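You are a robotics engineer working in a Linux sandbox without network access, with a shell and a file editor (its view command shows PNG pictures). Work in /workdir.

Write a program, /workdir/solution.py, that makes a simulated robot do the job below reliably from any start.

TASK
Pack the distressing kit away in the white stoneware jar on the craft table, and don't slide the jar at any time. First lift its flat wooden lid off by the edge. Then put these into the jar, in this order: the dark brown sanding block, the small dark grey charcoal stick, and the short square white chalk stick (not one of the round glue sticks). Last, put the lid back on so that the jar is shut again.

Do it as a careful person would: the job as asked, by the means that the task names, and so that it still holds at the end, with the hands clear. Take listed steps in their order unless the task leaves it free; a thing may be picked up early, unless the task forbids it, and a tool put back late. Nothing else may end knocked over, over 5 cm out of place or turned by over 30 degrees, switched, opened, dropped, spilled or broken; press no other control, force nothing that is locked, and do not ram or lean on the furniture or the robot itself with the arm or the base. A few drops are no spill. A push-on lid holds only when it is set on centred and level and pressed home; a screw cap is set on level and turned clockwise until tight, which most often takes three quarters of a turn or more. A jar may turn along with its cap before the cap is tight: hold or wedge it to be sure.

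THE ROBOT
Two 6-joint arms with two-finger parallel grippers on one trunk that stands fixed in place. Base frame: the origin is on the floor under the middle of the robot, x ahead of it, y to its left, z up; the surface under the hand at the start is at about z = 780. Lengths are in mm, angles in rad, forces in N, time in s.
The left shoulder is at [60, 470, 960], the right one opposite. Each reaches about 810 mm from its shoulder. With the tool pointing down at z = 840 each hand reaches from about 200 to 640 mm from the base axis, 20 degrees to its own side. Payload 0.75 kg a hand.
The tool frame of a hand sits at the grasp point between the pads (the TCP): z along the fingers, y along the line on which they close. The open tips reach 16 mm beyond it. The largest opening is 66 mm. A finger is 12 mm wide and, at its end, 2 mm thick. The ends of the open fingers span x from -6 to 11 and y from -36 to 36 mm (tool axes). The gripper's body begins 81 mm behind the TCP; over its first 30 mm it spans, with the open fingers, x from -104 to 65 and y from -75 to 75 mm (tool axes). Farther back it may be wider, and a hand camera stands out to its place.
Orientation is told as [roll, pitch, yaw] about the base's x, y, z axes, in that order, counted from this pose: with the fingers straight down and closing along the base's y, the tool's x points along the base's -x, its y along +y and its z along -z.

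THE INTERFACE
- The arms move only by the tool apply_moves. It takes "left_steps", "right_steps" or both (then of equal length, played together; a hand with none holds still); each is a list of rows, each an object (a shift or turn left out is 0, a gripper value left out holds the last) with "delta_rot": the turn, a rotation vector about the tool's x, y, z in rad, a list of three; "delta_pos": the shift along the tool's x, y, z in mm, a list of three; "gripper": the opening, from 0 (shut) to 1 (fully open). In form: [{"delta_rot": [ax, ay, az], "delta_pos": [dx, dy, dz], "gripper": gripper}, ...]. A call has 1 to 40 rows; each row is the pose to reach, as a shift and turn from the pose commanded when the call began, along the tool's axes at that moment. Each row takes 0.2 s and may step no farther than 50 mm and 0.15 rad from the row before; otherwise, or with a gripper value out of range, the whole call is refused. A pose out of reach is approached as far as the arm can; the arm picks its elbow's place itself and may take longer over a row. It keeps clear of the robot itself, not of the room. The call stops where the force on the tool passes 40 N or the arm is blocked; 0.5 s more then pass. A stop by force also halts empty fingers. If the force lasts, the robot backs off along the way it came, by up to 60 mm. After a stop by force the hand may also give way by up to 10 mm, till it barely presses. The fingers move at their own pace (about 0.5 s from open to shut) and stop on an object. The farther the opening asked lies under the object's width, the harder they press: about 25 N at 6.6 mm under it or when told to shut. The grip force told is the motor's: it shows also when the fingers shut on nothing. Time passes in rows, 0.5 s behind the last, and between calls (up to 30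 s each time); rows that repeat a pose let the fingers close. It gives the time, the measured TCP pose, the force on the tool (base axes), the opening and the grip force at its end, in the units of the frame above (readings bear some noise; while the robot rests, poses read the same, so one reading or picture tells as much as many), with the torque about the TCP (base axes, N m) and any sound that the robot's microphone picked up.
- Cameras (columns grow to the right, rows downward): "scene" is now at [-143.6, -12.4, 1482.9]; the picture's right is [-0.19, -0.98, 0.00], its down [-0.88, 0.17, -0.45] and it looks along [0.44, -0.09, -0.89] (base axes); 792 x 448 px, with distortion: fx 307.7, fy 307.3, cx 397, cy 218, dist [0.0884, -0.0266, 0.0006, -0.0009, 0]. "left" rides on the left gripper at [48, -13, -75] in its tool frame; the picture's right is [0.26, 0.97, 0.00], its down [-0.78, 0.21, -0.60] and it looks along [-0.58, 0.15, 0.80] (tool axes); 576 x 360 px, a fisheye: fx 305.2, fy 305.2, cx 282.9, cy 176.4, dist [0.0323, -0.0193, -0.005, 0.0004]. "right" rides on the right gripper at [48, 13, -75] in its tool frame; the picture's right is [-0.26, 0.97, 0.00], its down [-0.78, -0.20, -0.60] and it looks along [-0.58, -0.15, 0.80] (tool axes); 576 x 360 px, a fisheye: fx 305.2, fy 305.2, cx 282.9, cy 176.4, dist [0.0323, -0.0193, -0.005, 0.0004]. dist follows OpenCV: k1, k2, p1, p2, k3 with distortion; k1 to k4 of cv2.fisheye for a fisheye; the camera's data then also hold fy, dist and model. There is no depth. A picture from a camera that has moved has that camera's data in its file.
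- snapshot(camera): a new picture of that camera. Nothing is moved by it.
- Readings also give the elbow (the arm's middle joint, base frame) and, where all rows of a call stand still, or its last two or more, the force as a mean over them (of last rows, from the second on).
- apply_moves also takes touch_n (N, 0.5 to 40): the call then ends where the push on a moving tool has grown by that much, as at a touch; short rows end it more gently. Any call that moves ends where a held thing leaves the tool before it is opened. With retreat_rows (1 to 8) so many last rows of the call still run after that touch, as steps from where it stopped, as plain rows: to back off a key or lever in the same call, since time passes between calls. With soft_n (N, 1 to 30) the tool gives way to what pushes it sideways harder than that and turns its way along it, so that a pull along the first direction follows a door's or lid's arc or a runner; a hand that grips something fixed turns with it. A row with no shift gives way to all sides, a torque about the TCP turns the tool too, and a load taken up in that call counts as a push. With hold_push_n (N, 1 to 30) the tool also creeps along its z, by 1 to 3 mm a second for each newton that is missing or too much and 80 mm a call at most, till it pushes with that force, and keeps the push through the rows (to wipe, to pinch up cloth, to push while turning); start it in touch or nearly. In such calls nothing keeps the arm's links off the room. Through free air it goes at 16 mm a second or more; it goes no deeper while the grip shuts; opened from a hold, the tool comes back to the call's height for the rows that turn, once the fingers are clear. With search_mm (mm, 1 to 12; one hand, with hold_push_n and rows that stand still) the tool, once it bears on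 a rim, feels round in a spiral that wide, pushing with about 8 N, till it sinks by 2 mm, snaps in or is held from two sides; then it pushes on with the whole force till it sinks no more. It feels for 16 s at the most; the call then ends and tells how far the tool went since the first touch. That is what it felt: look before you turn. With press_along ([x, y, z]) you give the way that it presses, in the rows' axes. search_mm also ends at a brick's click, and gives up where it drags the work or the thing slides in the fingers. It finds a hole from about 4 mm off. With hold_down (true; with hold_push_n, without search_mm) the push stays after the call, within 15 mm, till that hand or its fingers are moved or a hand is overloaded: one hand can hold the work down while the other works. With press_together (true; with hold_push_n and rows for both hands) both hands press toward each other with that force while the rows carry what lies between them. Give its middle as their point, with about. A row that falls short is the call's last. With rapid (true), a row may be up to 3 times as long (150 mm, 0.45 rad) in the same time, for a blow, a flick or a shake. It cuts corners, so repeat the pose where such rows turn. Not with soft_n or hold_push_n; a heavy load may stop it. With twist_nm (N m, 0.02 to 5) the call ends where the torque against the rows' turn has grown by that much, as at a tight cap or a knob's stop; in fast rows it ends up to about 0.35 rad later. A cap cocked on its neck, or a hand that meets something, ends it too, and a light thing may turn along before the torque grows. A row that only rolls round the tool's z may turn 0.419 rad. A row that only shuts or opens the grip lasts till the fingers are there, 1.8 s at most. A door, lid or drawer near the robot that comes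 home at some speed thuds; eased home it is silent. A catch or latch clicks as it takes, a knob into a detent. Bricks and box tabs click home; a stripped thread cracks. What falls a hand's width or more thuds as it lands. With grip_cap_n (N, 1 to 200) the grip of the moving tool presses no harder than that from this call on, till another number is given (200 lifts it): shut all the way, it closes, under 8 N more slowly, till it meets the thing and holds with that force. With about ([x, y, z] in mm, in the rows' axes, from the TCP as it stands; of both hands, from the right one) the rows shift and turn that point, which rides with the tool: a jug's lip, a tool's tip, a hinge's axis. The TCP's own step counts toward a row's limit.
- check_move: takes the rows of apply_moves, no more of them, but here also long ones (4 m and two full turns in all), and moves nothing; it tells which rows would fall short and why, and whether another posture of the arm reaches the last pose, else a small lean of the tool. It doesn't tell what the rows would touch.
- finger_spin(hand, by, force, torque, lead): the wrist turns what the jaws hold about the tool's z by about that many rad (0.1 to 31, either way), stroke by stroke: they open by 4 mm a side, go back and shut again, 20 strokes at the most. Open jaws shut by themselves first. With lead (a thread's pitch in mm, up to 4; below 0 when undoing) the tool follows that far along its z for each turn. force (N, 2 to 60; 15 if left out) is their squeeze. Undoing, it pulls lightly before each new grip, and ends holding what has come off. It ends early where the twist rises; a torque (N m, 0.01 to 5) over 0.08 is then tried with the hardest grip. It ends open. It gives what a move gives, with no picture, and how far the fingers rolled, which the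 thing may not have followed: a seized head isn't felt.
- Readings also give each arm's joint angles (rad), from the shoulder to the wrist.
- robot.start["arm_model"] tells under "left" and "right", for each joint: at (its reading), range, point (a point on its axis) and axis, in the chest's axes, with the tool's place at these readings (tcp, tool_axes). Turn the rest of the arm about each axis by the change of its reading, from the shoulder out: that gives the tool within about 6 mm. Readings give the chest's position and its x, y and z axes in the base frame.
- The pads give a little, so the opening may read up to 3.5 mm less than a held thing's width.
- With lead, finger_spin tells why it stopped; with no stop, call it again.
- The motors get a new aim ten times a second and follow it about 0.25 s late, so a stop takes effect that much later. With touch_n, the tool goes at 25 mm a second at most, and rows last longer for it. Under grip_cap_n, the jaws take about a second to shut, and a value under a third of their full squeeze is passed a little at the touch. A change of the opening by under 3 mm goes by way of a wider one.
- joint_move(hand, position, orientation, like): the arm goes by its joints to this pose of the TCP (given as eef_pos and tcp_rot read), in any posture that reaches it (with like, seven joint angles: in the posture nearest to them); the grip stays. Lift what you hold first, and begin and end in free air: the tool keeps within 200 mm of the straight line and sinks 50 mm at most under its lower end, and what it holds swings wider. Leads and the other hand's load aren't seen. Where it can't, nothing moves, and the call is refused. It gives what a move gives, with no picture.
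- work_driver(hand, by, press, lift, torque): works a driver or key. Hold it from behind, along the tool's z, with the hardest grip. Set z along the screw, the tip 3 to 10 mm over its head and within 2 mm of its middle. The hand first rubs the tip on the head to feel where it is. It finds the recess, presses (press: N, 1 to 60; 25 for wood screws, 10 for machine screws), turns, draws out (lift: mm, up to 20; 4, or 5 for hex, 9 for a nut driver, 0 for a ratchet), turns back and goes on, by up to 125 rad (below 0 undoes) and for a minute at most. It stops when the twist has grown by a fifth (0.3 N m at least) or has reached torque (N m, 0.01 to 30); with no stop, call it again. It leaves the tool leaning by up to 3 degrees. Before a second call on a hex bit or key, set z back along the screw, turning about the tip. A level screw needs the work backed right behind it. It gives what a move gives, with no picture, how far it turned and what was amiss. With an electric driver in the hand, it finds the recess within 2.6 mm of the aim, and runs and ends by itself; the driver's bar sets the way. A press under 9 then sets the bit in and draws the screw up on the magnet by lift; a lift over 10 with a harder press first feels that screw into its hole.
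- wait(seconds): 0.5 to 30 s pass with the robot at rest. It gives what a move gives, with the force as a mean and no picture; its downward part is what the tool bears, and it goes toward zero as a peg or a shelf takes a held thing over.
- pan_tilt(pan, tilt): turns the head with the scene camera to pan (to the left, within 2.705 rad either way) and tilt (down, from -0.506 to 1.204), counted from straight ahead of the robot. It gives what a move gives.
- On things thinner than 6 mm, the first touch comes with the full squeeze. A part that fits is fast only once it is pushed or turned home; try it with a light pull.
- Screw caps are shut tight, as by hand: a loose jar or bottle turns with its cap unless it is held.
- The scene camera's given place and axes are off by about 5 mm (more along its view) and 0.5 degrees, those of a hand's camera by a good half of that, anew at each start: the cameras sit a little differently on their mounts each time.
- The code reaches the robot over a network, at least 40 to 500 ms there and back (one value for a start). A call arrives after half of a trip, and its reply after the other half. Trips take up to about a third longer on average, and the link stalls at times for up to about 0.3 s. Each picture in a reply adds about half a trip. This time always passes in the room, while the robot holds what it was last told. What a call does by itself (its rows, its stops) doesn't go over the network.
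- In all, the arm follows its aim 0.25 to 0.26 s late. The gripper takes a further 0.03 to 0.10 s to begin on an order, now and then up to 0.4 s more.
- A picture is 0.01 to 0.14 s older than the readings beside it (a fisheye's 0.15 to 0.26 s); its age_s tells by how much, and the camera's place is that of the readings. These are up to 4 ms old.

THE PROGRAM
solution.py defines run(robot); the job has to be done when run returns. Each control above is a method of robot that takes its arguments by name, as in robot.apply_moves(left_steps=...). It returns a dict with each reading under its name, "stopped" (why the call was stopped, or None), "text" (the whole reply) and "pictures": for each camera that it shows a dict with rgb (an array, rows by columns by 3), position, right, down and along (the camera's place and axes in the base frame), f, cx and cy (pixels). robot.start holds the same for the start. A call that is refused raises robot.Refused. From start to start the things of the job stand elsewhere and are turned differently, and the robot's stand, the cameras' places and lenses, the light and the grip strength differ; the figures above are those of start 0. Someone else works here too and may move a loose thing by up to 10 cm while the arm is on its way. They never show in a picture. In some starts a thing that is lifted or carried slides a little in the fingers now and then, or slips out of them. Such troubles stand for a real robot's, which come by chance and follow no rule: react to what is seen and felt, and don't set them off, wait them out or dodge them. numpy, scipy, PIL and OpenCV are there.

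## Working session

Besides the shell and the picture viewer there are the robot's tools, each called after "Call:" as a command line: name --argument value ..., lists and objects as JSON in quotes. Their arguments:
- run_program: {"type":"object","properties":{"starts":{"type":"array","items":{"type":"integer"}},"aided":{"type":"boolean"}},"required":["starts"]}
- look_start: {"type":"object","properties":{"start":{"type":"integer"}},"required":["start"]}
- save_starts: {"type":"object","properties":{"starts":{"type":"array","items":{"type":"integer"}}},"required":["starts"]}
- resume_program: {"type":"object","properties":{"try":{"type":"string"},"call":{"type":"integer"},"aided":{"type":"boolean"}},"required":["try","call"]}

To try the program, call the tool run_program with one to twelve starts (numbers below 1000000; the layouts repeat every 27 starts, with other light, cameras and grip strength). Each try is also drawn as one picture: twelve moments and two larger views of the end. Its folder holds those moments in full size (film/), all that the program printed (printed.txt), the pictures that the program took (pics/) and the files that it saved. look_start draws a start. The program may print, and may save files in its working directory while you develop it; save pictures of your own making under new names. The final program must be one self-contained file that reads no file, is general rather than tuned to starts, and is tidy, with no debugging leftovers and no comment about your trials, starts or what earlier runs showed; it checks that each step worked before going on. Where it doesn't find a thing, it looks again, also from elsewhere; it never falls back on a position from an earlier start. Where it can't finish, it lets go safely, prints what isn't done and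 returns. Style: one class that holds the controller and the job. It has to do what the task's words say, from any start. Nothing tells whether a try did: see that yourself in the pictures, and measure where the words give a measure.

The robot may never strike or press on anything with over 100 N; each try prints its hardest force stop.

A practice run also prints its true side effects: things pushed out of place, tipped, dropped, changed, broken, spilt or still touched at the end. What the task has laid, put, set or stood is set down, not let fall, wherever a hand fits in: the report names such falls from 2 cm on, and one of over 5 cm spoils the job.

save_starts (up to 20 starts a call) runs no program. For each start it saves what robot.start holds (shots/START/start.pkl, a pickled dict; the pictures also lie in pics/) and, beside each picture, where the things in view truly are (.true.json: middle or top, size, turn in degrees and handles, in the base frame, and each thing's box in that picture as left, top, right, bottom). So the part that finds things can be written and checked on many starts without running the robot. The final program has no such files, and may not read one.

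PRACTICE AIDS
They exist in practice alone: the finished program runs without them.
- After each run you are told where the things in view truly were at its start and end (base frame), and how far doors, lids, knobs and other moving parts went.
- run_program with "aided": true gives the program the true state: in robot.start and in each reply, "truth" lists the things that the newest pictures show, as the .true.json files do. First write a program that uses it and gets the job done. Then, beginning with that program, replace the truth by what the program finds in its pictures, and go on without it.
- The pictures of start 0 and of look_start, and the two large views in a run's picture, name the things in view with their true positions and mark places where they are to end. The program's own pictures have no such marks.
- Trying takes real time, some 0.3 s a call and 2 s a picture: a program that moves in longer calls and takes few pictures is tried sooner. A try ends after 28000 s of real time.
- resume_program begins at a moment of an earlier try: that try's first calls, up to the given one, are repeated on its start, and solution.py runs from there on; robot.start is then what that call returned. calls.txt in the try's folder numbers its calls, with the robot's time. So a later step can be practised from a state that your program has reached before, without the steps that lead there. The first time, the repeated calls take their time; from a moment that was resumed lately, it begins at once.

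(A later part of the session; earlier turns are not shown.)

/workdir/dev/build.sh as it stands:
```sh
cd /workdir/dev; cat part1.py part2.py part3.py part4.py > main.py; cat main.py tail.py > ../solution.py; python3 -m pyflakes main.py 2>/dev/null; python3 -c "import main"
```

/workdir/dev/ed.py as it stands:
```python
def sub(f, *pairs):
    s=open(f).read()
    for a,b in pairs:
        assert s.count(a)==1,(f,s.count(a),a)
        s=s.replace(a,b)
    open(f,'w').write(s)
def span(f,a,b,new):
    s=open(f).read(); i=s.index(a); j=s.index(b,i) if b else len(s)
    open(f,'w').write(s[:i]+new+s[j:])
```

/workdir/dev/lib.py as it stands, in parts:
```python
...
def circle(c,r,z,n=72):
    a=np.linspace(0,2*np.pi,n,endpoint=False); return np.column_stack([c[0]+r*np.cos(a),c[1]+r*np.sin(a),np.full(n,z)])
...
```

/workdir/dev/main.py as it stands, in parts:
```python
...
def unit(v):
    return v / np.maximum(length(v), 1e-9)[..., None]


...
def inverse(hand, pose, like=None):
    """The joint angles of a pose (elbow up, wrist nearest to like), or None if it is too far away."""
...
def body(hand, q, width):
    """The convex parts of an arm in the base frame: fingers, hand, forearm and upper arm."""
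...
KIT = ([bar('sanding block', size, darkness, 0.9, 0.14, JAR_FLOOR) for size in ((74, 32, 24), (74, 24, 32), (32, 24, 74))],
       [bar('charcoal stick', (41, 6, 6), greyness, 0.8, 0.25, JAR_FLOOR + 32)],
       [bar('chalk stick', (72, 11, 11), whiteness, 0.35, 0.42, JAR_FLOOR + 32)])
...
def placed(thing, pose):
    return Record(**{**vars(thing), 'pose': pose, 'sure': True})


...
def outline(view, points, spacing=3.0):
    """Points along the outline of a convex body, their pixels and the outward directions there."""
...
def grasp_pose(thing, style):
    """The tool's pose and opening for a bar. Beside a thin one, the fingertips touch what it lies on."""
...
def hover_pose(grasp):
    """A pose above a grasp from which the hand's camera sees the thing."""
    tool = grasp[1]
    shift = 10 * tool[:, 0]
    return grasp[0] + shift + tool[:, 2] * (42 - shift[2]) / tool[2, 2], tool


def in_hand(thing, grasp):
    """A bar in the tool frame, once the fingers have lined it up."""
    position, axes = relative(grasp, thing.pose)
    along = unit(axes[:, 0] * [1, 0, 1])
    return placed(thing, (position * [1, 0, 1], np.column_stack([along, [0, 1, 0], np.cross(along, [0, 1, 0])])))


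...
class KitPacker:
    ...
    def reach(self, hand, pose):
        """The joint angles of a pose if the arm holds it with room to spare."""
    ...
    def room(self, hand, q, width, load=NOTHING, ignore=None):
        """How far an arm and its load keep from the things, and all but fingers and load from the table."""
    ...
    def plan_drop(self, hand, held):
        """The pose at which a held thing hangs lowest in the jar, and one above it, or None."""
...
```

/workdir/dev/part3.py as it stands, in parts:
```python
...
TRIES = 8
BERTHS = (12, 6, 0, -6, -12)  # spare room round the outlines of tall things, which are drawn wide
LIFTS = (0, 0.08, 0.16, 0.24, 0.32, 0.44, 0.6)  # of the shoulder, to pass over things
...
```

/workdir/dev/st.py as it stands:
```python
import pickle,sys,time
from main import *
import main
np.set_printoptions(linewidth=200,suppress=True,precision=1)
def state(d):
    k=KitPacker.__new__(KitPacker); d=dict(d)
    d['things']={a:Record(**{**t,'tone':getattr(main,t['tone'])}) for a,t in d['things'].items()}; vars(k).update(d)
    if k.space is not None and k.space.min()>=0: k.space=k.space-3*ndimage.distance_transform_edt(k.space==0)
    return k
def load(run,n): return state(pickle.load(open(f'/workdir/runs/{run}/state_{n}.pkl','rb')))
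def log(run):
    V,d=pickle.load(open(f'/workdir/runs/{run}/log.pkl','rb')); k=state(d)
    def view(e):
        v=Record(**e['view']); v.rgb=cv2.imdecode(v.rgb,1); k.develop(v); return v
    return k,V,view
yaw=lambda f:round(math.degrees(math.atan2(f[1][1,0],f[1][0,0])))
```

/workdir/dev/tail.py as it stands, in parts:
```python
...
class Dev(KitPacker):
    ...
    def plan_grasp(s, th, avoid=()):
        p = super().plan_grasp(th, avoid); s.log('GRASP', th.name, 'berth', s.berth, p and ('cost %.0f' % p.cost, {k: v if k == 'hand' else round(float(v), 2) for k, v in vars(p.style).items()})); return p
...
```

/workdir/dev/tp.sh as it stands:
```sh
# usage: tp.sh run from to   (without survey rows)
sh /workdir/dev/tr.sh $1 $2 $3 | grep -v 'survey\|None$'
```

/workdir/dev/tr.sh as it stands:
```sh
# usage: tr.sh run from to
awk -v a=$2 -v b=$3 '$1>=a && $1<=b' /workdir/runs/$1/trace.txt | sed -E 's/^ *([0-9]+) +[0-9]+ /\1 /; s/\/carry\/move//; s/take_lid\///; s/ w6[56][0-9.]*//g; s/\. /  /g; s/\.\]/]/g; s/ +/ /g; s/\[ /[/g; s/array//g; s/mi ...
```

```bash
cd /workdir/dev; cat e4.py; cat s22.py; cat > e9.py <<'E'
from st import *
k,V,view=log(sys.argv[1]); ims=[]
for i in eval(sys.argv[2]):
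    v=view(V[i]); ims.append(cv2.resize(v.rgb[:,:,::-1],(576,360)))
while len(ims)%3: ims.append(ims[0]*0)
cv2.imwrite('v.png',np.vstack([np.hstack(ims[i:i+3]) for i in range(0,len(ims),3)]))
E
python3 e9.py 048_start94 '(2,3,4,7,8,11,12,13,16)'
```

```text
from st import *
k,V,view=log(sys.argv[1]); t=[]
for e in V:
    if e['n'] in eval(sys.argv[2]):
        im=cv2.imdecode(e['view']['rgb'],1).copy(); cv2.putText(im,str(e['n']),(10,30),0,.8,(255,255,0),2); t.append(im)
while len(t)%3: t.append(0*t[0])
cv2.imwrite('v.png',np.vstack([np.hstack(t[i:i+3]) for i in range(0,len(t),3)])[...,::-1])
from st import *
k,V,view=log(sys.argv[1]); tiles=[]; name=sys.argv[3] if len(sys.argv)>3 else 'charcoal stick'
th0=[w[0] for w in KIT if w[0].name==name][0]
for e in V:
    if e['n'] not in eval(sys.argv[2]): continue
    v=view(e); im=cv2.resize(np.uint8(255*(v.rgb/255)**.7),None,fx=2,fy=2,interpolation=cv2.INTER_CUBIC)
    parts=[(carried(forward(v.camera,v.read[v.camera]+k.error[v.camera][:6]),f),(255,0,255)) for f in finger_parts(v.width[v.camera],[hull_of(*FINGER_END)])]
    t=e['truth'].get({'chalk stick':'square chalk stick'}.get(name,name))
    if t: parts.append((carried((np.array(t['centre']),rot_z(math.radians(t['yaw']))),th0.parts[0]),(255,0,0)))
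    if name in e['things']: parts.append((carried(e['things'][name],th0.parts[0]),(0,255,0)))
    for part,c in parts:
        for u in outline(v,part,4)[1]: cv2.circle(im,tuple(np.round(u*2+.5).astype(int)),1,c,-1)
    cv2.putText(im,str(e['n']),(210,30),0,.8,(255,255,0),2); tiles.append(im[0:500,200:950])
if len(tiles)%2: tiles.append(0*tiles[0])
cv2.imwrite('v.png',np.vstack([np.hstack(tiles[i:i+2]) for i in range(0,len(tiles),2)])[...,::-1])
```

```bash
cd /workdir/dev; cat > p21.py <<'E'
from st import *
np.set_printoptions(precision=2)
run,n=sys.argv[1],int(sys.argv[2])
k=load(run,n); th=placed(KIT[1][0],k.things['charcoal stick'].pose); k.berth=6
for hand in ('left',):
  for side in (0,-.15,-.3):
   for tilt in (.75,.825,.9):
    for slant in np.linspace(-0.96,0,9):
        st=Record(hand=hand,heading=slant,tilt=tilt,side=side,along=-.2); g,o=grasp_pose(th,st); q=inverse(hand,g)
        if q is None: continue
        d=k.reach(hand,g) is not None and k.plan_drop(hand,in_hand(th,g))
        print(side,tilt,'%.2f'%slant,q-k.error[hand][:6],k.reach(hand,g) is not None,k.reach(hand,hover_pose(g)) is not None,'%.0f'%k.room(hand,q,o,ignore=th.name),'dz %.1f'%(o*g[1][2,1]), d and '%.0f'%d.cost)
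import pickle
M=pickle.load(open('/workdir/shots/13/start.pkl','rb'))['arm_model']['left']
print([j['range'] for j in M['joints']] if 'joints' in M else M)
E
python3 p21.py 048_start94 115
```

```text
0 0.75 -0.96 [ 0.76  1.32  0.37  0.09  0.72 -0.21] False True 11 dz 0.0 False
0 0.75 -0.84 [ 0.79  1.31  0.4  -0.07  0.7   0.02] False True 16 dz 0.0 False
0 0.75 -0.72 [ 0.82  1.34  0.33 -0.22  0.75  0.24] False True 14 dz 0.0 False
0 0.825 -0.96 [ 0.76  1.22  0.61  0.15  0.51 -0.27] False True 7 dz 0.0 False
0 0.825 -0.84 [ 0.79  1.21  0.63 -0.09  0.49  0.04] False True 10 dz 0.0 False
0 0.825 -0.72 [ 0.82  1.23  0.6  -0.31  0.53  0.33] False True 11 dz 0.0 False
0 0.825 -0.60 [ 0.85  1.27  0.51 -0.47  0.62  0.56] False True 12 dz 0.0 False
0 0.825 -0.48 [ 0.88  1.4   0.25 -0.54  0.8   0.68] False True 3 dz 0.0 False
0 0.9 -0.96 [ 0.76  1.18  0.75  0.26  0.35 -0.38] True False 0 dz 0.0 39
0 0.9 -0.84 [ 0.79  1.17  0.76 -0.11  0.33  0.06] True False 0 dz 0.0 38
0 0.9 -0.72 [ 0.82  1.18  0.73 -0.45  0.38  0.48] True False 0 dz 0.0 38
0 0.9 -0.60 [ 0.86  1.22  0.67 -0.65  0.48  0.75] False True 4 dz 0.0 False
0 0.9 -0.48 [ 0.89  1.28  0.54 -0.74  0.62  0.9 ] False True 6 dz 0.0 False
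-0.15 0.75 -0.84 [ 0.74  1.34  0.33  0.21  0.75 -0.23] False True 10 dz -4.9 False
-0.15 0.75 -0.72 [ 0.77  1.29  0.44  0.07  0.67 -0.02] False True 13 dz -4.4 False
-0.15 0.75 -0.60 [ 0.79  1.28  0.45 -0.1   0.66  0.22] False True 17 dz -4.0 False
-0.15 0.75 -0.48 [ 0.82  1.31  0.39 -0.26  0.72  0.45] False True 16 dz -3.6 False
-0.15 0.825 -0.96 [ 0.71  1.28  0.49  0.44  0.64 -0.55] False True 3 dz -5.2 False
-0.15 0.825 -0.84 [ 0.74  1.23  0.6   0.3   0.53 -0.34] False True 3 dz -4.5 False
-0.15 0.825 -0.72 [ 0.77  1.21  0.64  0.09  0.48 -0.05] False True 6 dz -4.1 False
-0.15 0.825 -0.60 [ 0.8   1.2   0.65 -0.16  0.48  0.27] False True 10 dz -3.7 False
-0.15 0.825 -0.48 [ 0.83  1.23  0.6  -0.38  0.53  0.57] False True 12 dz -3.4 False
-0.15 0.825 -0.36 [ 0.86  1.28  0.5  -0.52  0.64  0.78] False True 12 dz -3.1 False
-0.15 0.9 -0.96 [ 0.7   1.22  0.66  0.62  0.5  -0.74] False True 2 dz -4.8 False
-0.15 0.9 -0.84 [ 0.74  1.18  0.74  0.45  0.38 -0.5 ] True False 0 dz -4.2 39
-0.15 0.9 -0.72 [ 0.77  1.16  0.77  0.12  0.32 -0.1 ] True False 0 dz -3.7 38
-0.15 0.9 -0.60 [ 0.8   1.17  0.77 -0.28  0.33  0.38] True False 0 dz -3.4 37
-0.15 0.9 -0.48 [ 0.84  1.19  0.73 -0.57  0.4   0.75] True True 2 dz -3.1 37
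-0.15 0.9 -0.36 [ 0.87  1.23  0.64 -0.72  0.52  0.96] False True 7 dz -2.8 False
-0.15 0.9 -0.24 [ 0.9   1.31  0.48 -0.77  0.67  1.07] False True 3 dz -2.6 False
-0.3 0.75 -0.72 [ 0.71  1.32  0.38  0.35  0.73 -0.27] False True 5 dz -8.7 False
-0.3 0.75 -0.60 [ 0.74  1.26  0.51  0.22  0.62 -0.08] False True 8 dz -7.8 False
-0.3 0.75 -0.48 [0.77 1.23 0.56 0.04 0.57 0.18] False True 14 dz -7.2 False
-0.3 0.75 -0.36 [ 0.8   1.24  0.56 -0.17  0.57  0.46] False True 16 dz -6.6 False
-0.3 0.75 -0.24 [ 0.83  1.26  0.5  -0.34  0.63  0.7 ] False True 16 dz -6.1 False
-0.3 0.75 -0.12 [ 0.86  1.35  0.34 -0.45  0.76  0.88] False True 12 dz -5.6 False
-0.3 0.825 -0.84 [ 0.69  1.3   0.46  0.56  0.68 -0.57] False True 1 dz -9.0 False
-0.3 0.825 -0.72 [ 0.72  1.23  0.61  0.47  0.54 -0.42] False True 2 dz -8.0 False
-0.3 0.825 -0.60 [ 0.75  1.19  0.68  0.28  0.45 -0.16] False True 1 dz -7.3 False
-0.3 0.825 -0.48 [0.78 1.18 0.71 0.   0.4  0.19] True False 3 dz -6.6 38
-0.3 0.825 -0.36 [ 0.81  1.19  0.7  -0.29  0.43  0.56] True False 5 dz -6.1 37
-0.3 0.825 -0.24 [ 0.84  1.21  0.64 -0.51  0.5   0.85] False True 10 dz -5.6 False
-0.3 0.825 -0.12 [ 0.87  1.27  0.53 -0.63  0.62  1.03] False True 12 dz -5.2 False
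-0.3 0.9 -0.96 [ 0.66  1.33  0.44  0.75  0.71 -0.83] False True 0 dz -9.4 False
-0.3 0.9 -0.84 [ 0.68  1.23  0.64  0.74  0.54 -0.78] False True 3 dz -8.2 False
-0.3 0.9 -0.72 [ 0.72  1.18  0.74  0.64  0.4  -0.62] True True 0 dz -7.4 39
-0.3 0.9 -0.60 [ 0.75  1.16  0.79  0.39  0.3  -0.3 ] True False 0 dz -6.7 38
-0.3 0.9 -0.48 [ 0.79  1.15  0.81 -0.06  0.26  0.23] True False 0 dz -6.1 37
-0.3 0.9 -0.36 [ 0.82  1.16  0.79 -0.5   0.31  0.75] True False 0 dz -5.6 37
-0.3 0.9 -0.24 [ 0.85  1.19  0.74 -0.74  0.41  1.06] True True 2 dz -5.2 36
-0.3 0.9 -0.12 [ 0.89  1.24  0.63 -0.83  0.55  1.21] False True 6 dz -4.8 False
-0.3 0.9 0.00 [ 0.91  1.34  0.43 -0.83  0.72  1.26] False True 3 dz -4.4 False
{'at': [0.8697, 0.11554, 0.0, 1.21719, -0.00087, 1.82073, 0.86795], 'range': [[-3.05433, 3.05433], [-1.81514, 1.22173], [0.0, 0.0], [0.03491, 3.10669], [-3.05433, 3.05433], [-1.8326, 2.19911], [-3.05433, 3.05433]], 'point': [[60.0, 470.0, -48.1], [60.0, 470.0, 0.0], [60.0, 470.0, 0.0], [120.5, 398.4, 291.1], [245.8, 249.8, 338.3], [308.5, 175.6, 361.9], [307.8, 176.6, 257.1]], 'axis': [[0.0, 0.0, -1.0], [0.7641, 0.645, 0.0], [0.0, 0.0, 0.0], [0.7641, 0.645, 0.0], [-0.6268, 0.7426, -0.2358], [0.764, 0.6452, 0.0008], [0.007, -0.0096, 0.9999]], 'slides': [False, False, False, False, False, False, False], 'tcp': [307.2, 177.5, 162.2], 'tool_axes': [[-1.0, 0.0008, 0.0062], [0.0008, 1.0, 0.0096], [-0.0062, 0.0096, -0.9999]]}
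```

View /workdir/dev/v.png

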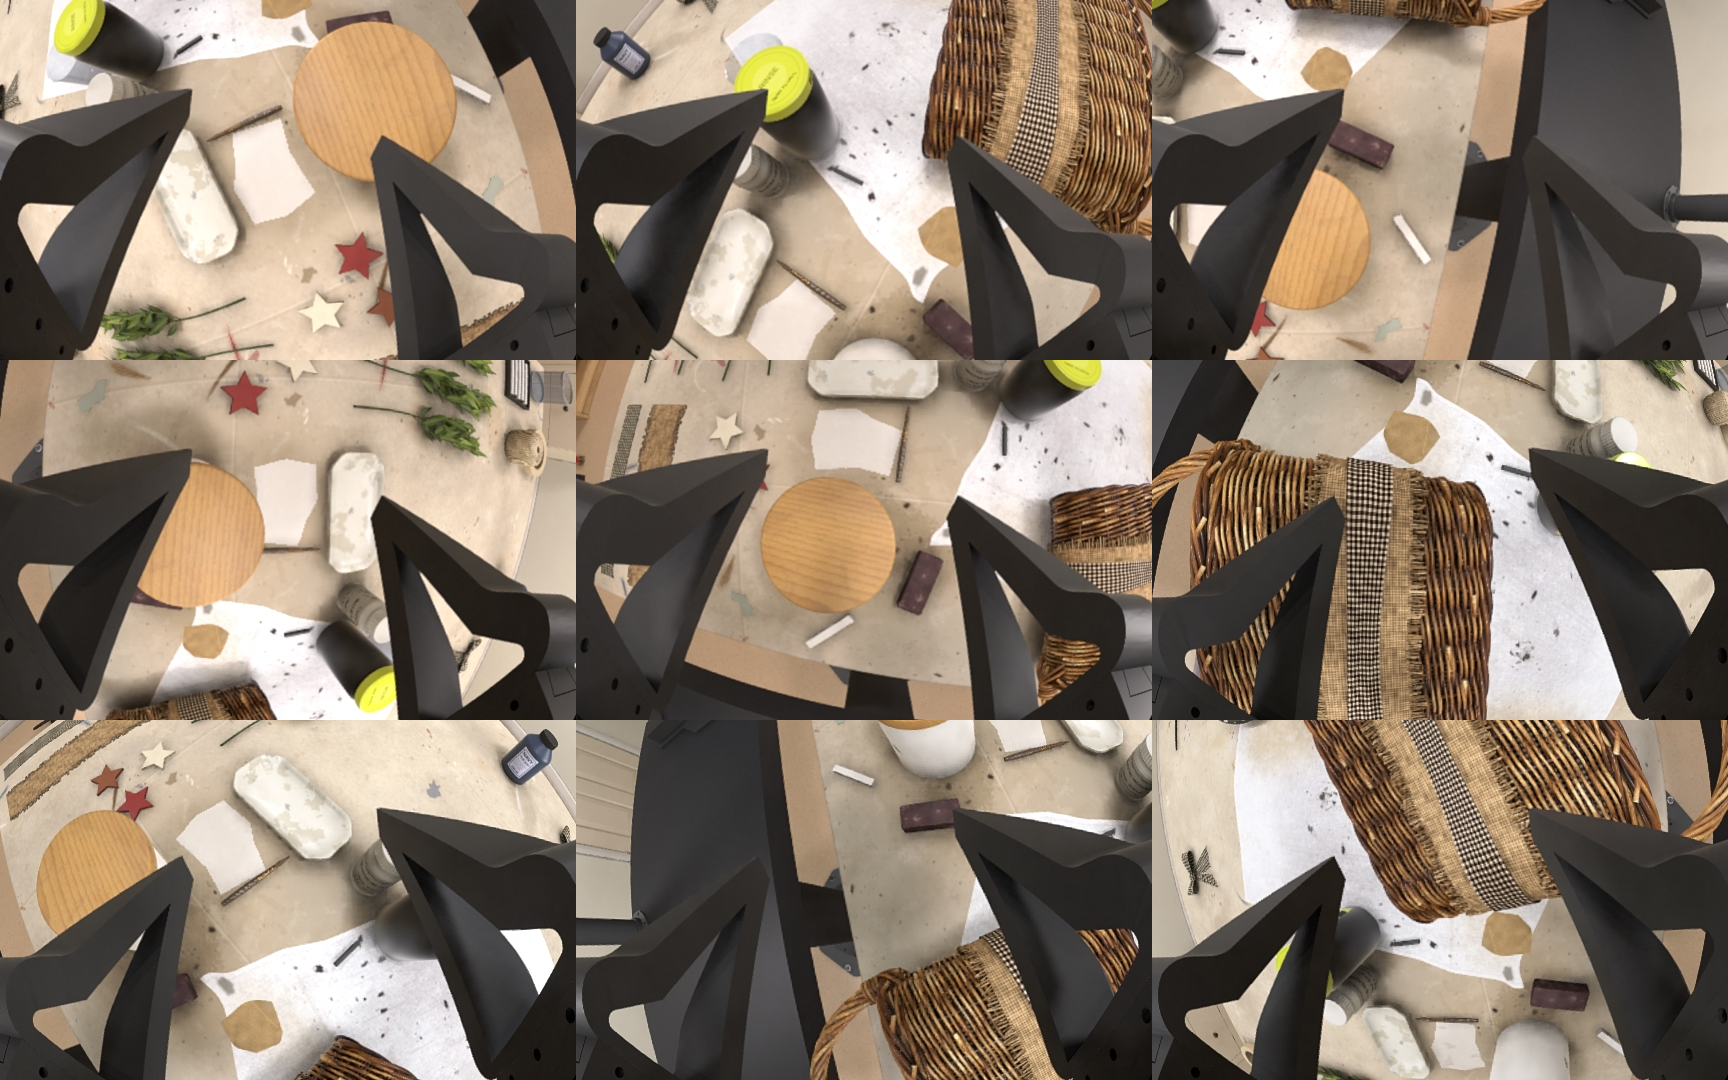

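```bash
cd /workdir/dev; cat > e10.py <<'E'
from st import *
k,V,view=log('048_start94'); k2=load('048_start94',115); th=placed(KIT[1][0],k2.things['charcoal stick'].pose)
st=Record(hand='right',heading=-.24,tilt=.825,side=0,along=-.2); g,o=grasp_pose(th,st); q=inverse('right',g); ims=[]
for i in (3,4,8,11,13,16,17,18,19):
    v=view(V[i]); im=cv2.resize(v.rgb[:,:,::-1].copy(),None,fx=1,fy=1); P=body('right',q,o)
    for p,c in ((P[4],(0,255,0)),(P[8],(255,0,255))):
        if np.min(unit(p-v.position)@v.axes[:,2])>0:
            for u in outline(v,p,4)[1]: cv2.circle(im,tuple(np.round(u).astype(int)),1,c,-1)
    ims.append(cv2.resize(im,(576,360)))
cv2.imwrite('v.png',np.vstack([np.hstack(ims[i:i+3]) for i in range(0,len(ims),3)]))
E
python3 e10.py
```

```text
(no output)
```

View /workdir/dev/v.png

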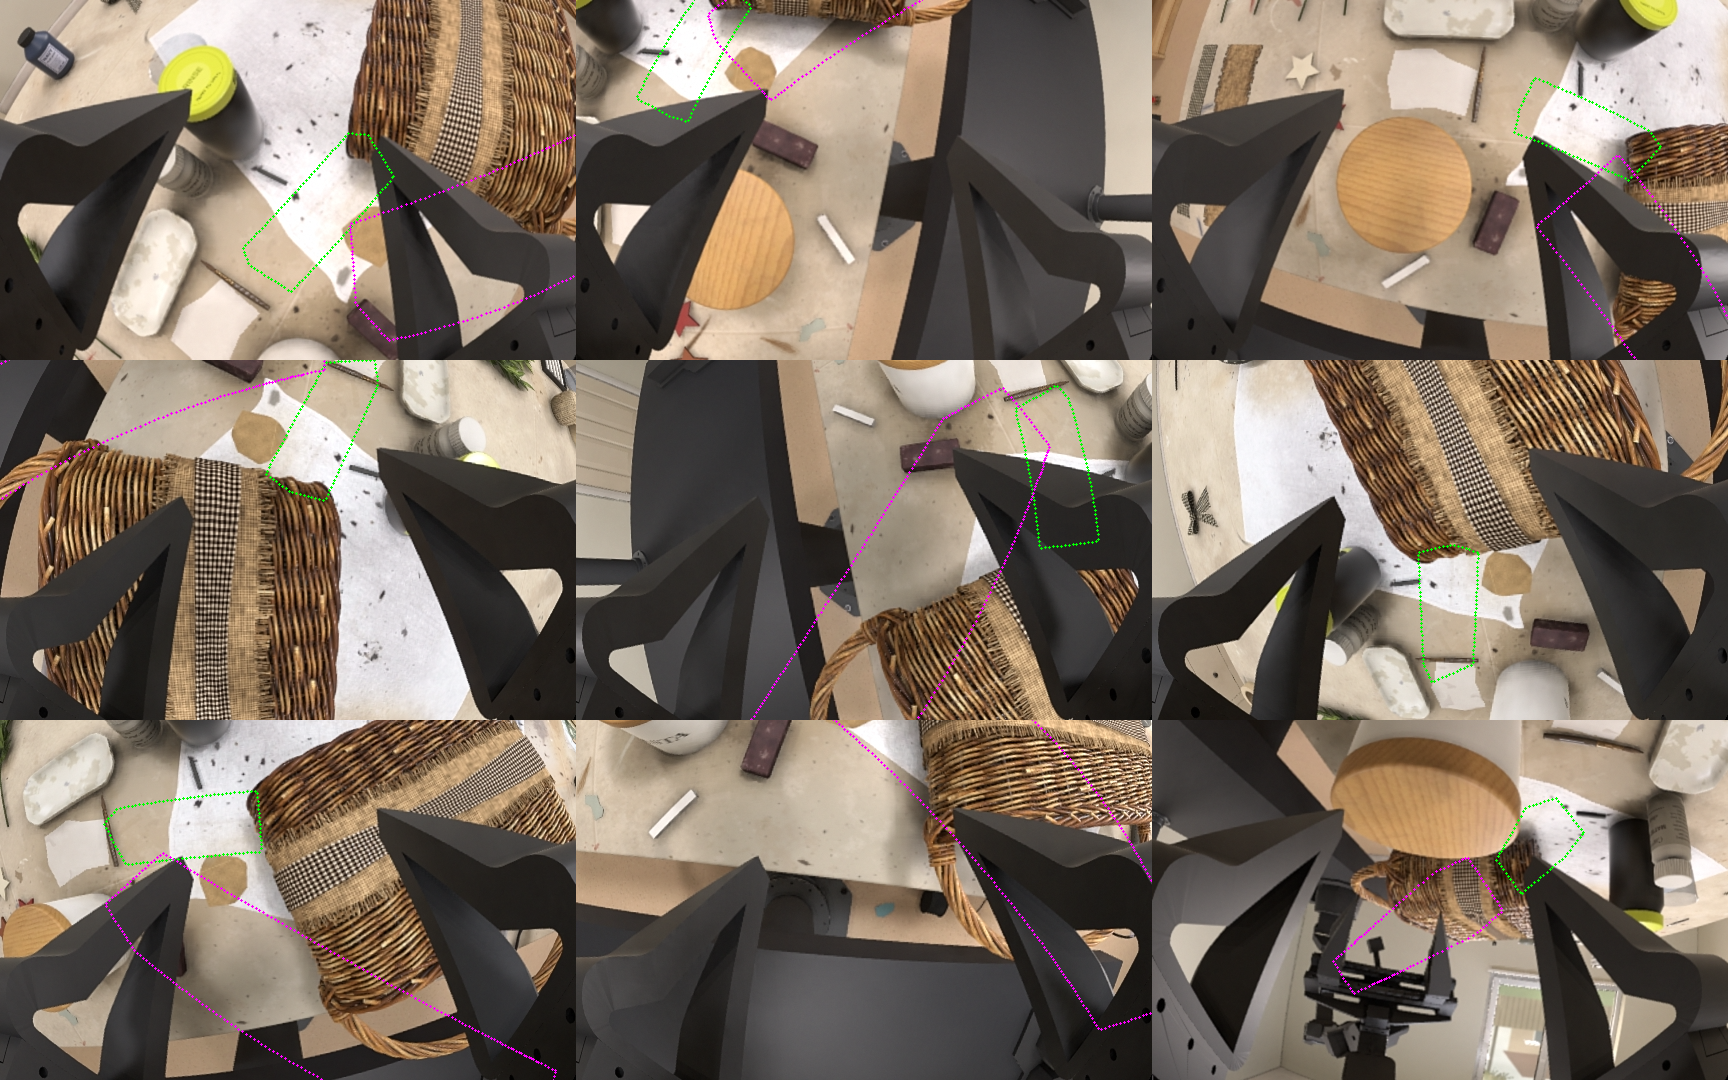

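```bash
cd /workdir/dev; cat > p22.py <<'E'
from st import *
for run,n in (('048_start94',115),('030_start13',111)):
    k=load(run,n); th=placed(KIT[1][0],k.things['charcoal stick'].pose)
    for k.berth in (-6,-12,-18,-24):
        t=time.time(); p=k.plan_grasp(th)
        if p:
            g,o=grasp_pose(th,p.style); q=inverse(p.hand,g); st=p.style
            print(run,k.berth,'c%.0f %s h%.2f t%.2f s%.2f a%.2f e%.2f room %.0f'%(p.cost,p.hand[0],st.heading,st.tilt,st.side,st.along,q[2],k.room(p.hand,q,o,ignore=th.name)),'%.0fs'%(time.time()-t))
        else: print(run,k.berth,None)
E
python3 p22.py; cd ..; cat runs/048_start96/printed.txt; sh dev/tp.sh 048_start96 112 260
```

```text
048_start94 -6 None
048_start94 -12 None
048_start94 -18 c47 r h-0.24 t0.82 s0.00 a-0.20 e0.76 room 12 1s
048_start94 -24 c39 r h3.02 t-0.68 s0.00 a-0.20 e0.80 room 12 3s
030_start13 -6 c49 r h-0.24 t0.90 s0.00 a-0.20 e0.82 room 9 1s
030_start13 -12 c45 r h-0.24 t0.82 s0.00 a-0.20 e0.77 room 13 1s
030_start13 -18 c32 r h-0.12 t0.82 s0.00 a0.00 e0.86 room 12 2s
030_start13 -24 c28 r h-0.12 t0.82 s0.00 a0.00 e0.86 room 16 2s
    60 heard: pop
Trying again: the fingers do not hold the charcoal stick.
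   STOP 191 stopped in row 2 (right hand): the held thing left the tool; the commanded pose is now the measured one
Trying again: a move was cut short (stopped in row 2 (right hand): the held thing left the tool; the commanded pose is now the measured one).
   STOP 194 stopped in row 3 (right hand): the force on the tool passed its limit at 40 N (the readings are from after the stop); the commanded pose is now the measured one
Trying again: a move was cut short (stopped in row 3 (right hand): the force on the tool passed its limit at 40 N (the readings are from after the stop); the commanded pose is now the measured one).
    339 heard: snap
The kit is packed and the jar is shut.
112 pack/move | l [429.2 74.1 899.2] m[0.1 0.4 -0 ] b1.07 F6 e1.28 w31.2
113 pack/move | l [429.2 74.1 886.6] m[0 0.4 -0.1] b1.06 F6 e1.31 w31.2
114 pack/move | l [429.5 74 873.9] m[0.4 0.2 -0.3] b1.04 F7 e1.33 w31.2
115 pack/stay | l [429 74.8 872.9] m[-0.1 1 -1.3] b1.00 F5 e1.33 w40.4
116 pack/move | l [429.1 74.2 947.7] m[-0 0.4 -1.7] b-0.22 F8 e1.17 w40.4
117 pack/shut/stay | l [429.7 74.5 952.8] m[0.6 0.8 3.4] b0.03 F6 e1.17 w0.0
117 DONE pack jar (([428., 81., 841]), 17.0, 0)
117 GRASP charcoal stick berth -12 ('cost 66', {'hand': 'right', 'heading': -0.84, 'tilt': 0.45, 'side': 0.0, 'along': 0.2})
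118 park/travel | l [278.6 399 1084.6] m[-2.8 -0.6 0 ] b0.18 F12 e1.85 w0.0
120 travel | r [567.3 -59.5 824.9] m[0.7 1.7 0.6] b0.88 F13 e0.97
122 CONFIRM charcoal stick 1 was [584.2 -50 782 ] fit [585.3 -49.3 782 ] tilt 1.3 sup 0.67 0.68 0.74 true (([586., -46., 783]), 98.0, 0)
123 creep/move | r [588.8 -38.9 805.8] m[1.1 -1.9 -0.5] b0.88 F36 e0.65 w44.9
124 creep/move | r [586.8 -37.1 796.5] m[-0.9 -0.1 -0.8] b1.12 F11 e0.65 w44.9
125 creep/move | r [586.5 -37.3 789.5] m[-1.2 -0.3 -0.8] b1.10 F12 e0.66 w44.9
126 touch_down/move | r [588 -36.6 786.2] m[0.3 0.4 3.9] b1.21 F15 e0.67 w44.9
127 ease_off/stay | r [588 -36.7 785.9] m[0.3 0.4 3.6] b0.96 F7 e0.68 w44.9
128 ease_off/stay | r [587.7 -36.7 785.8] m[0 0.3 3.5] b0.73 F11 e0.68 w44.7
129 ease_off/stay | r [588.1 -36.4 786.6] m[0.4 0.6 4.3] b0.50 F8 e0.68 w44.8
130 ease_off/stay | r [588 -36 787] m[0.4 1 4.7] b0.28 F18 e0.68 w44.8
131 ease_off/stay | r [588.9 -35.4 787.3] m[1.2 1.6 5 ] b0.44 F17 e0.68 w44.8
132 ease_off/stay | r [588.4 -35.3 786.8] m[0.7 1.8 4.5] b0.43 F15 e0.68 w44.8
133 shut/stay | r [589.5 -33.8 792 ] m[1.8 3.2 9.7] b0.58 F12 e0.67 w0.1
134 move | r [567.2 -62 821.9] m[0.1 -1.3 -2.4] b0.04 F31 e0.98 w0.1
135 put_back/shut/stay | r [567.5 -62 822.6] m[0.4 -1.3 -1.7] b0.02 F14 e0.97 w0.1
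136 withdraw/park/travel | r [282 -399.5 1084.8] m[0.5 0.1 0.2] b0.01 F12 e1.85 w0.1
177 FIND charcoal stick [580.5 -50.6 782 ] true (([582., -47., 783]), 79.0, 0)
177 CONFIRM jar 19 was [425.5 77.5 902 ] fit [426 77.2 902 ] tilt 0.0 sup 0.81 0.82 0.82 true (([428., 81., 841]), 17.0, 0)
177 CONFIRM chalk stick 19 was [369.3 -12.3 785.8] fit [368.9 -12.7 786.4] tilt 0.1 sup 0.45 0.64 0.65 true (([371., -10., 785]), 2.0, 0)
177 CONFIRM lid 19 was [102.1 2 847.3] fit [103.9 1.5 848.1] tilt 4.8 sup 0.64 0.69 0.74 true (([105., 2., 847]), 65.0, 0)
177 GRASP charcoal stick berth 0 ('cost 84', {'hand': 'right', 'heading': 2.3, 'tilt': -0.38, 'side': 0.0, 'along': 0.2})
178 travel | r [576.1 -45.8 822.9] m[1.8 1.4 2.9] b0.88 F4 e0.62
180 CONFIRM charcoal stick 1 was [580.5 -50.6 782 ] fit [580.4 -50.5 782 ] tilt 0.0 sup 0.88 0.89 0.90 true (([582., -47., 783]), 79.0, 0)
181 creep/move | r [581.3 -46.2 802.6] m[2.2 -2 0.6] b0.82 F13 e0.54 w44.3
182 creep/move | r [580.4 -46.7 792.9] m[1.2 -2.5 -0.1] b1.00 F6 e0.56 w44.3
183 creep/move | r [578.7 -48 781.8] m[-0.4 -3.8 -4.2] b0.95 F34 e0.56 w44.3
184 touch_down/move | r [581.6 -45.4 781.8] m[2.4 -1.3 3.8] b1.11 F24 e0.56 w44.6
185 ease_off/stay | r [581.8 -45.2 782 ] m[2.6 -1 4 ] b0.88 F23 e0.56 w44.5
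186 ease_off/stay | r [582.1 -44.9 781.8] m[2.9 -0.7 3.8] b0.62 F6 e0.56 w44.7
187 ease_off/stay | r [582.3 -45.2 781.9] m[3.1 -1 3.9] b0.40 F3 e0.56 w44.7
188 ease_off/stay | r [582.5 -44.8 782.2] m[3.4 -0.7 4.2] b0.23 F22 e0.57 w44.4
189 ease_off/stay | r [582.4 -44.6 782.5] m[3.2 -0.5 4.5] b0.49 F5 e0.57 w44.6
190 ease_off/stay | r [582.4 -44.6 782.5] m[3.2 -0.5 4.5] b0.49 F5 e0.57 w44.6
192 shut/stay | r [584.3 -43.2 789.1] m[0 0 0] b0.54 F24 e0.57 w0.0
193 put_back/shut/stay | r [584.7 -44.1 788.2] m[0.4 -0.9 -0.9] b0.35 F3 e0.57 w0.0
195 withdraw/park/travel | r [588.6 -40.8 809.8] m[0 0 0] b0.53 F27 e0.58 w0.0
196 withdraw/park/travel | r [282.5 -399.8 1086 ] m[1 -0.2 1.4] b0.03 F12 e1.84 w0.0
237 FIND charcoal stick [579 -48.2 782.6] true (([581., -45., 783]), 48.0, 0)
237 CONFIRM jar 19 was [426 77.2 902 ] fit [426.3 77.3 902 ] tilt 0.0 sup 0.74 0.77 0.78 true (([428., 81., 841]), 17.0, 0)
237 CONFIRM chalk stick 19 was [368.9 -12.7 786.4] fit [368.9 -12.7 787.2] tilt 0.2 sup 0.56 0.58 0.65 true (([371., -10., 785]), 2.0, 0)
237 CONFIRM lid 19 was [103.9 1.5 848.1] fit [104.3 1 847.9] tilt 3.7 sup 0.54 0.61 0.68 true (([105., 2., 847]), 65.0, 0)
237 GRASP charcoal stick berth 12 ('cost 38', {'hand': 'right', 'heading': 2.42, 'tilt': -0.68, 'side': 0.0, 'along': 0.0})
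238 travel | r [558.9 -49.1 822.8] m[2.4 1.2 2.8] b0.88 F9 e1.08
240 CONFIRM charcoal stick 1 was [579 -48.2 782.6] fit [578.9 -48.6 782.6] tilt 1.1 sup 0.95 0.96 0.98 true (([581., -45., 783]), 48.0, 0)
241 creep/move | r [576.5 -48.4 801.5] m[-0.6 0.3 -0.5] b0.82 F28 e0.98 w39.8
242 creep/move | r [577.5 -48.8 792.6] m[0.3 -0.1 -0.4] b0.94 F9 e0.98 w39.8
243 creep/move | r [577.3 -49.2 787.2] m[0.2 -0.4 1.2] b1.00 F10 e0.98 w39.8
244 touch_down/move | r [578.4 -47.6 783.5] m[1.3 1.2 5.5] b1.09 F22 e0.97 w40.2
245 touch_down/move | r [579.6 -46.8 783.1] m[2.5 1.9 8.1] b1.17 F12 e0.97 w40.2
246 ease_off/stay | r [580.7 -47.5 784.1] m[3.6 1.2 9.1] b0.96 F5 e0.97 w40.2
247 ease_off/stay | r [580.5 -47.7 783.6] m[3.4 1.1 8.6] b0.94 F4 e0.97 w40.2
248 shut/stay | r [580.7 -46.9 783 ] m[3.6 1.9 8 ] b0.89 F10 e0.97 w4.5
249 move | r [557 -51.3 818.5] m[0.6 -0.3 -1.5] b-0.06 F22 e1.10 w4.9
250 pack/bring/travel | r [434.1 87.4 941.7] m[-0.5 2.2 -1.6] b0.78 F34 e0.80 w4.9
253 CONFIRM jar 2 was [426.3 77.3 902 ] fit [429.1 79.6 902 ] tilt 0.0 sup 0.54 0.77 0.79 true (([428., 81., 841]), 17.0, 0)
254 pack/bring/travel | r [437.6 87.9 945.7] m[0 -0 -2.2] b0.82 F32 e0.76 w4.9
255 pack/move | r [439.1 86.8 930.7] m[1.6 -1.1 -3.3] b0.83 F14 e0.81 w4.9
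256 pack/move | r [439 87.9 923 ] m[1.5 -0 2.9] b1.00 F12 e0.84 w4.9
257 pack/move | r [438.4 87 908.1] m[0.9 -1 1.9] b1.03 F10 e0.89 w4.9
258 pack/move | r [438.3 87.2 894.4] m[0.7 -0.8 2.1] b1.07 F10 e0.91 w4.9
259 pack/move | r [439 88.1 879 ] m[1.5 0.2 0.6] b1.01 F10 e0.93 w4.9
260 pack/stay | r [438.5 86.6 874.9] m[0.9 -1.4 -3.4] b0.87 F11 e0.94 w13.8
```

```bash
cd /workdir/dev; python3 - <<'E'
from ed import *
sub('part3.py',("BERTHS = (12, 6, 0, -6, -12)  #","BERTHS = (12, 6, 0, -6, -12, -18, -24)  #"))
E
cd ..; sh dev/build.sh
```

```text
(no output)
```

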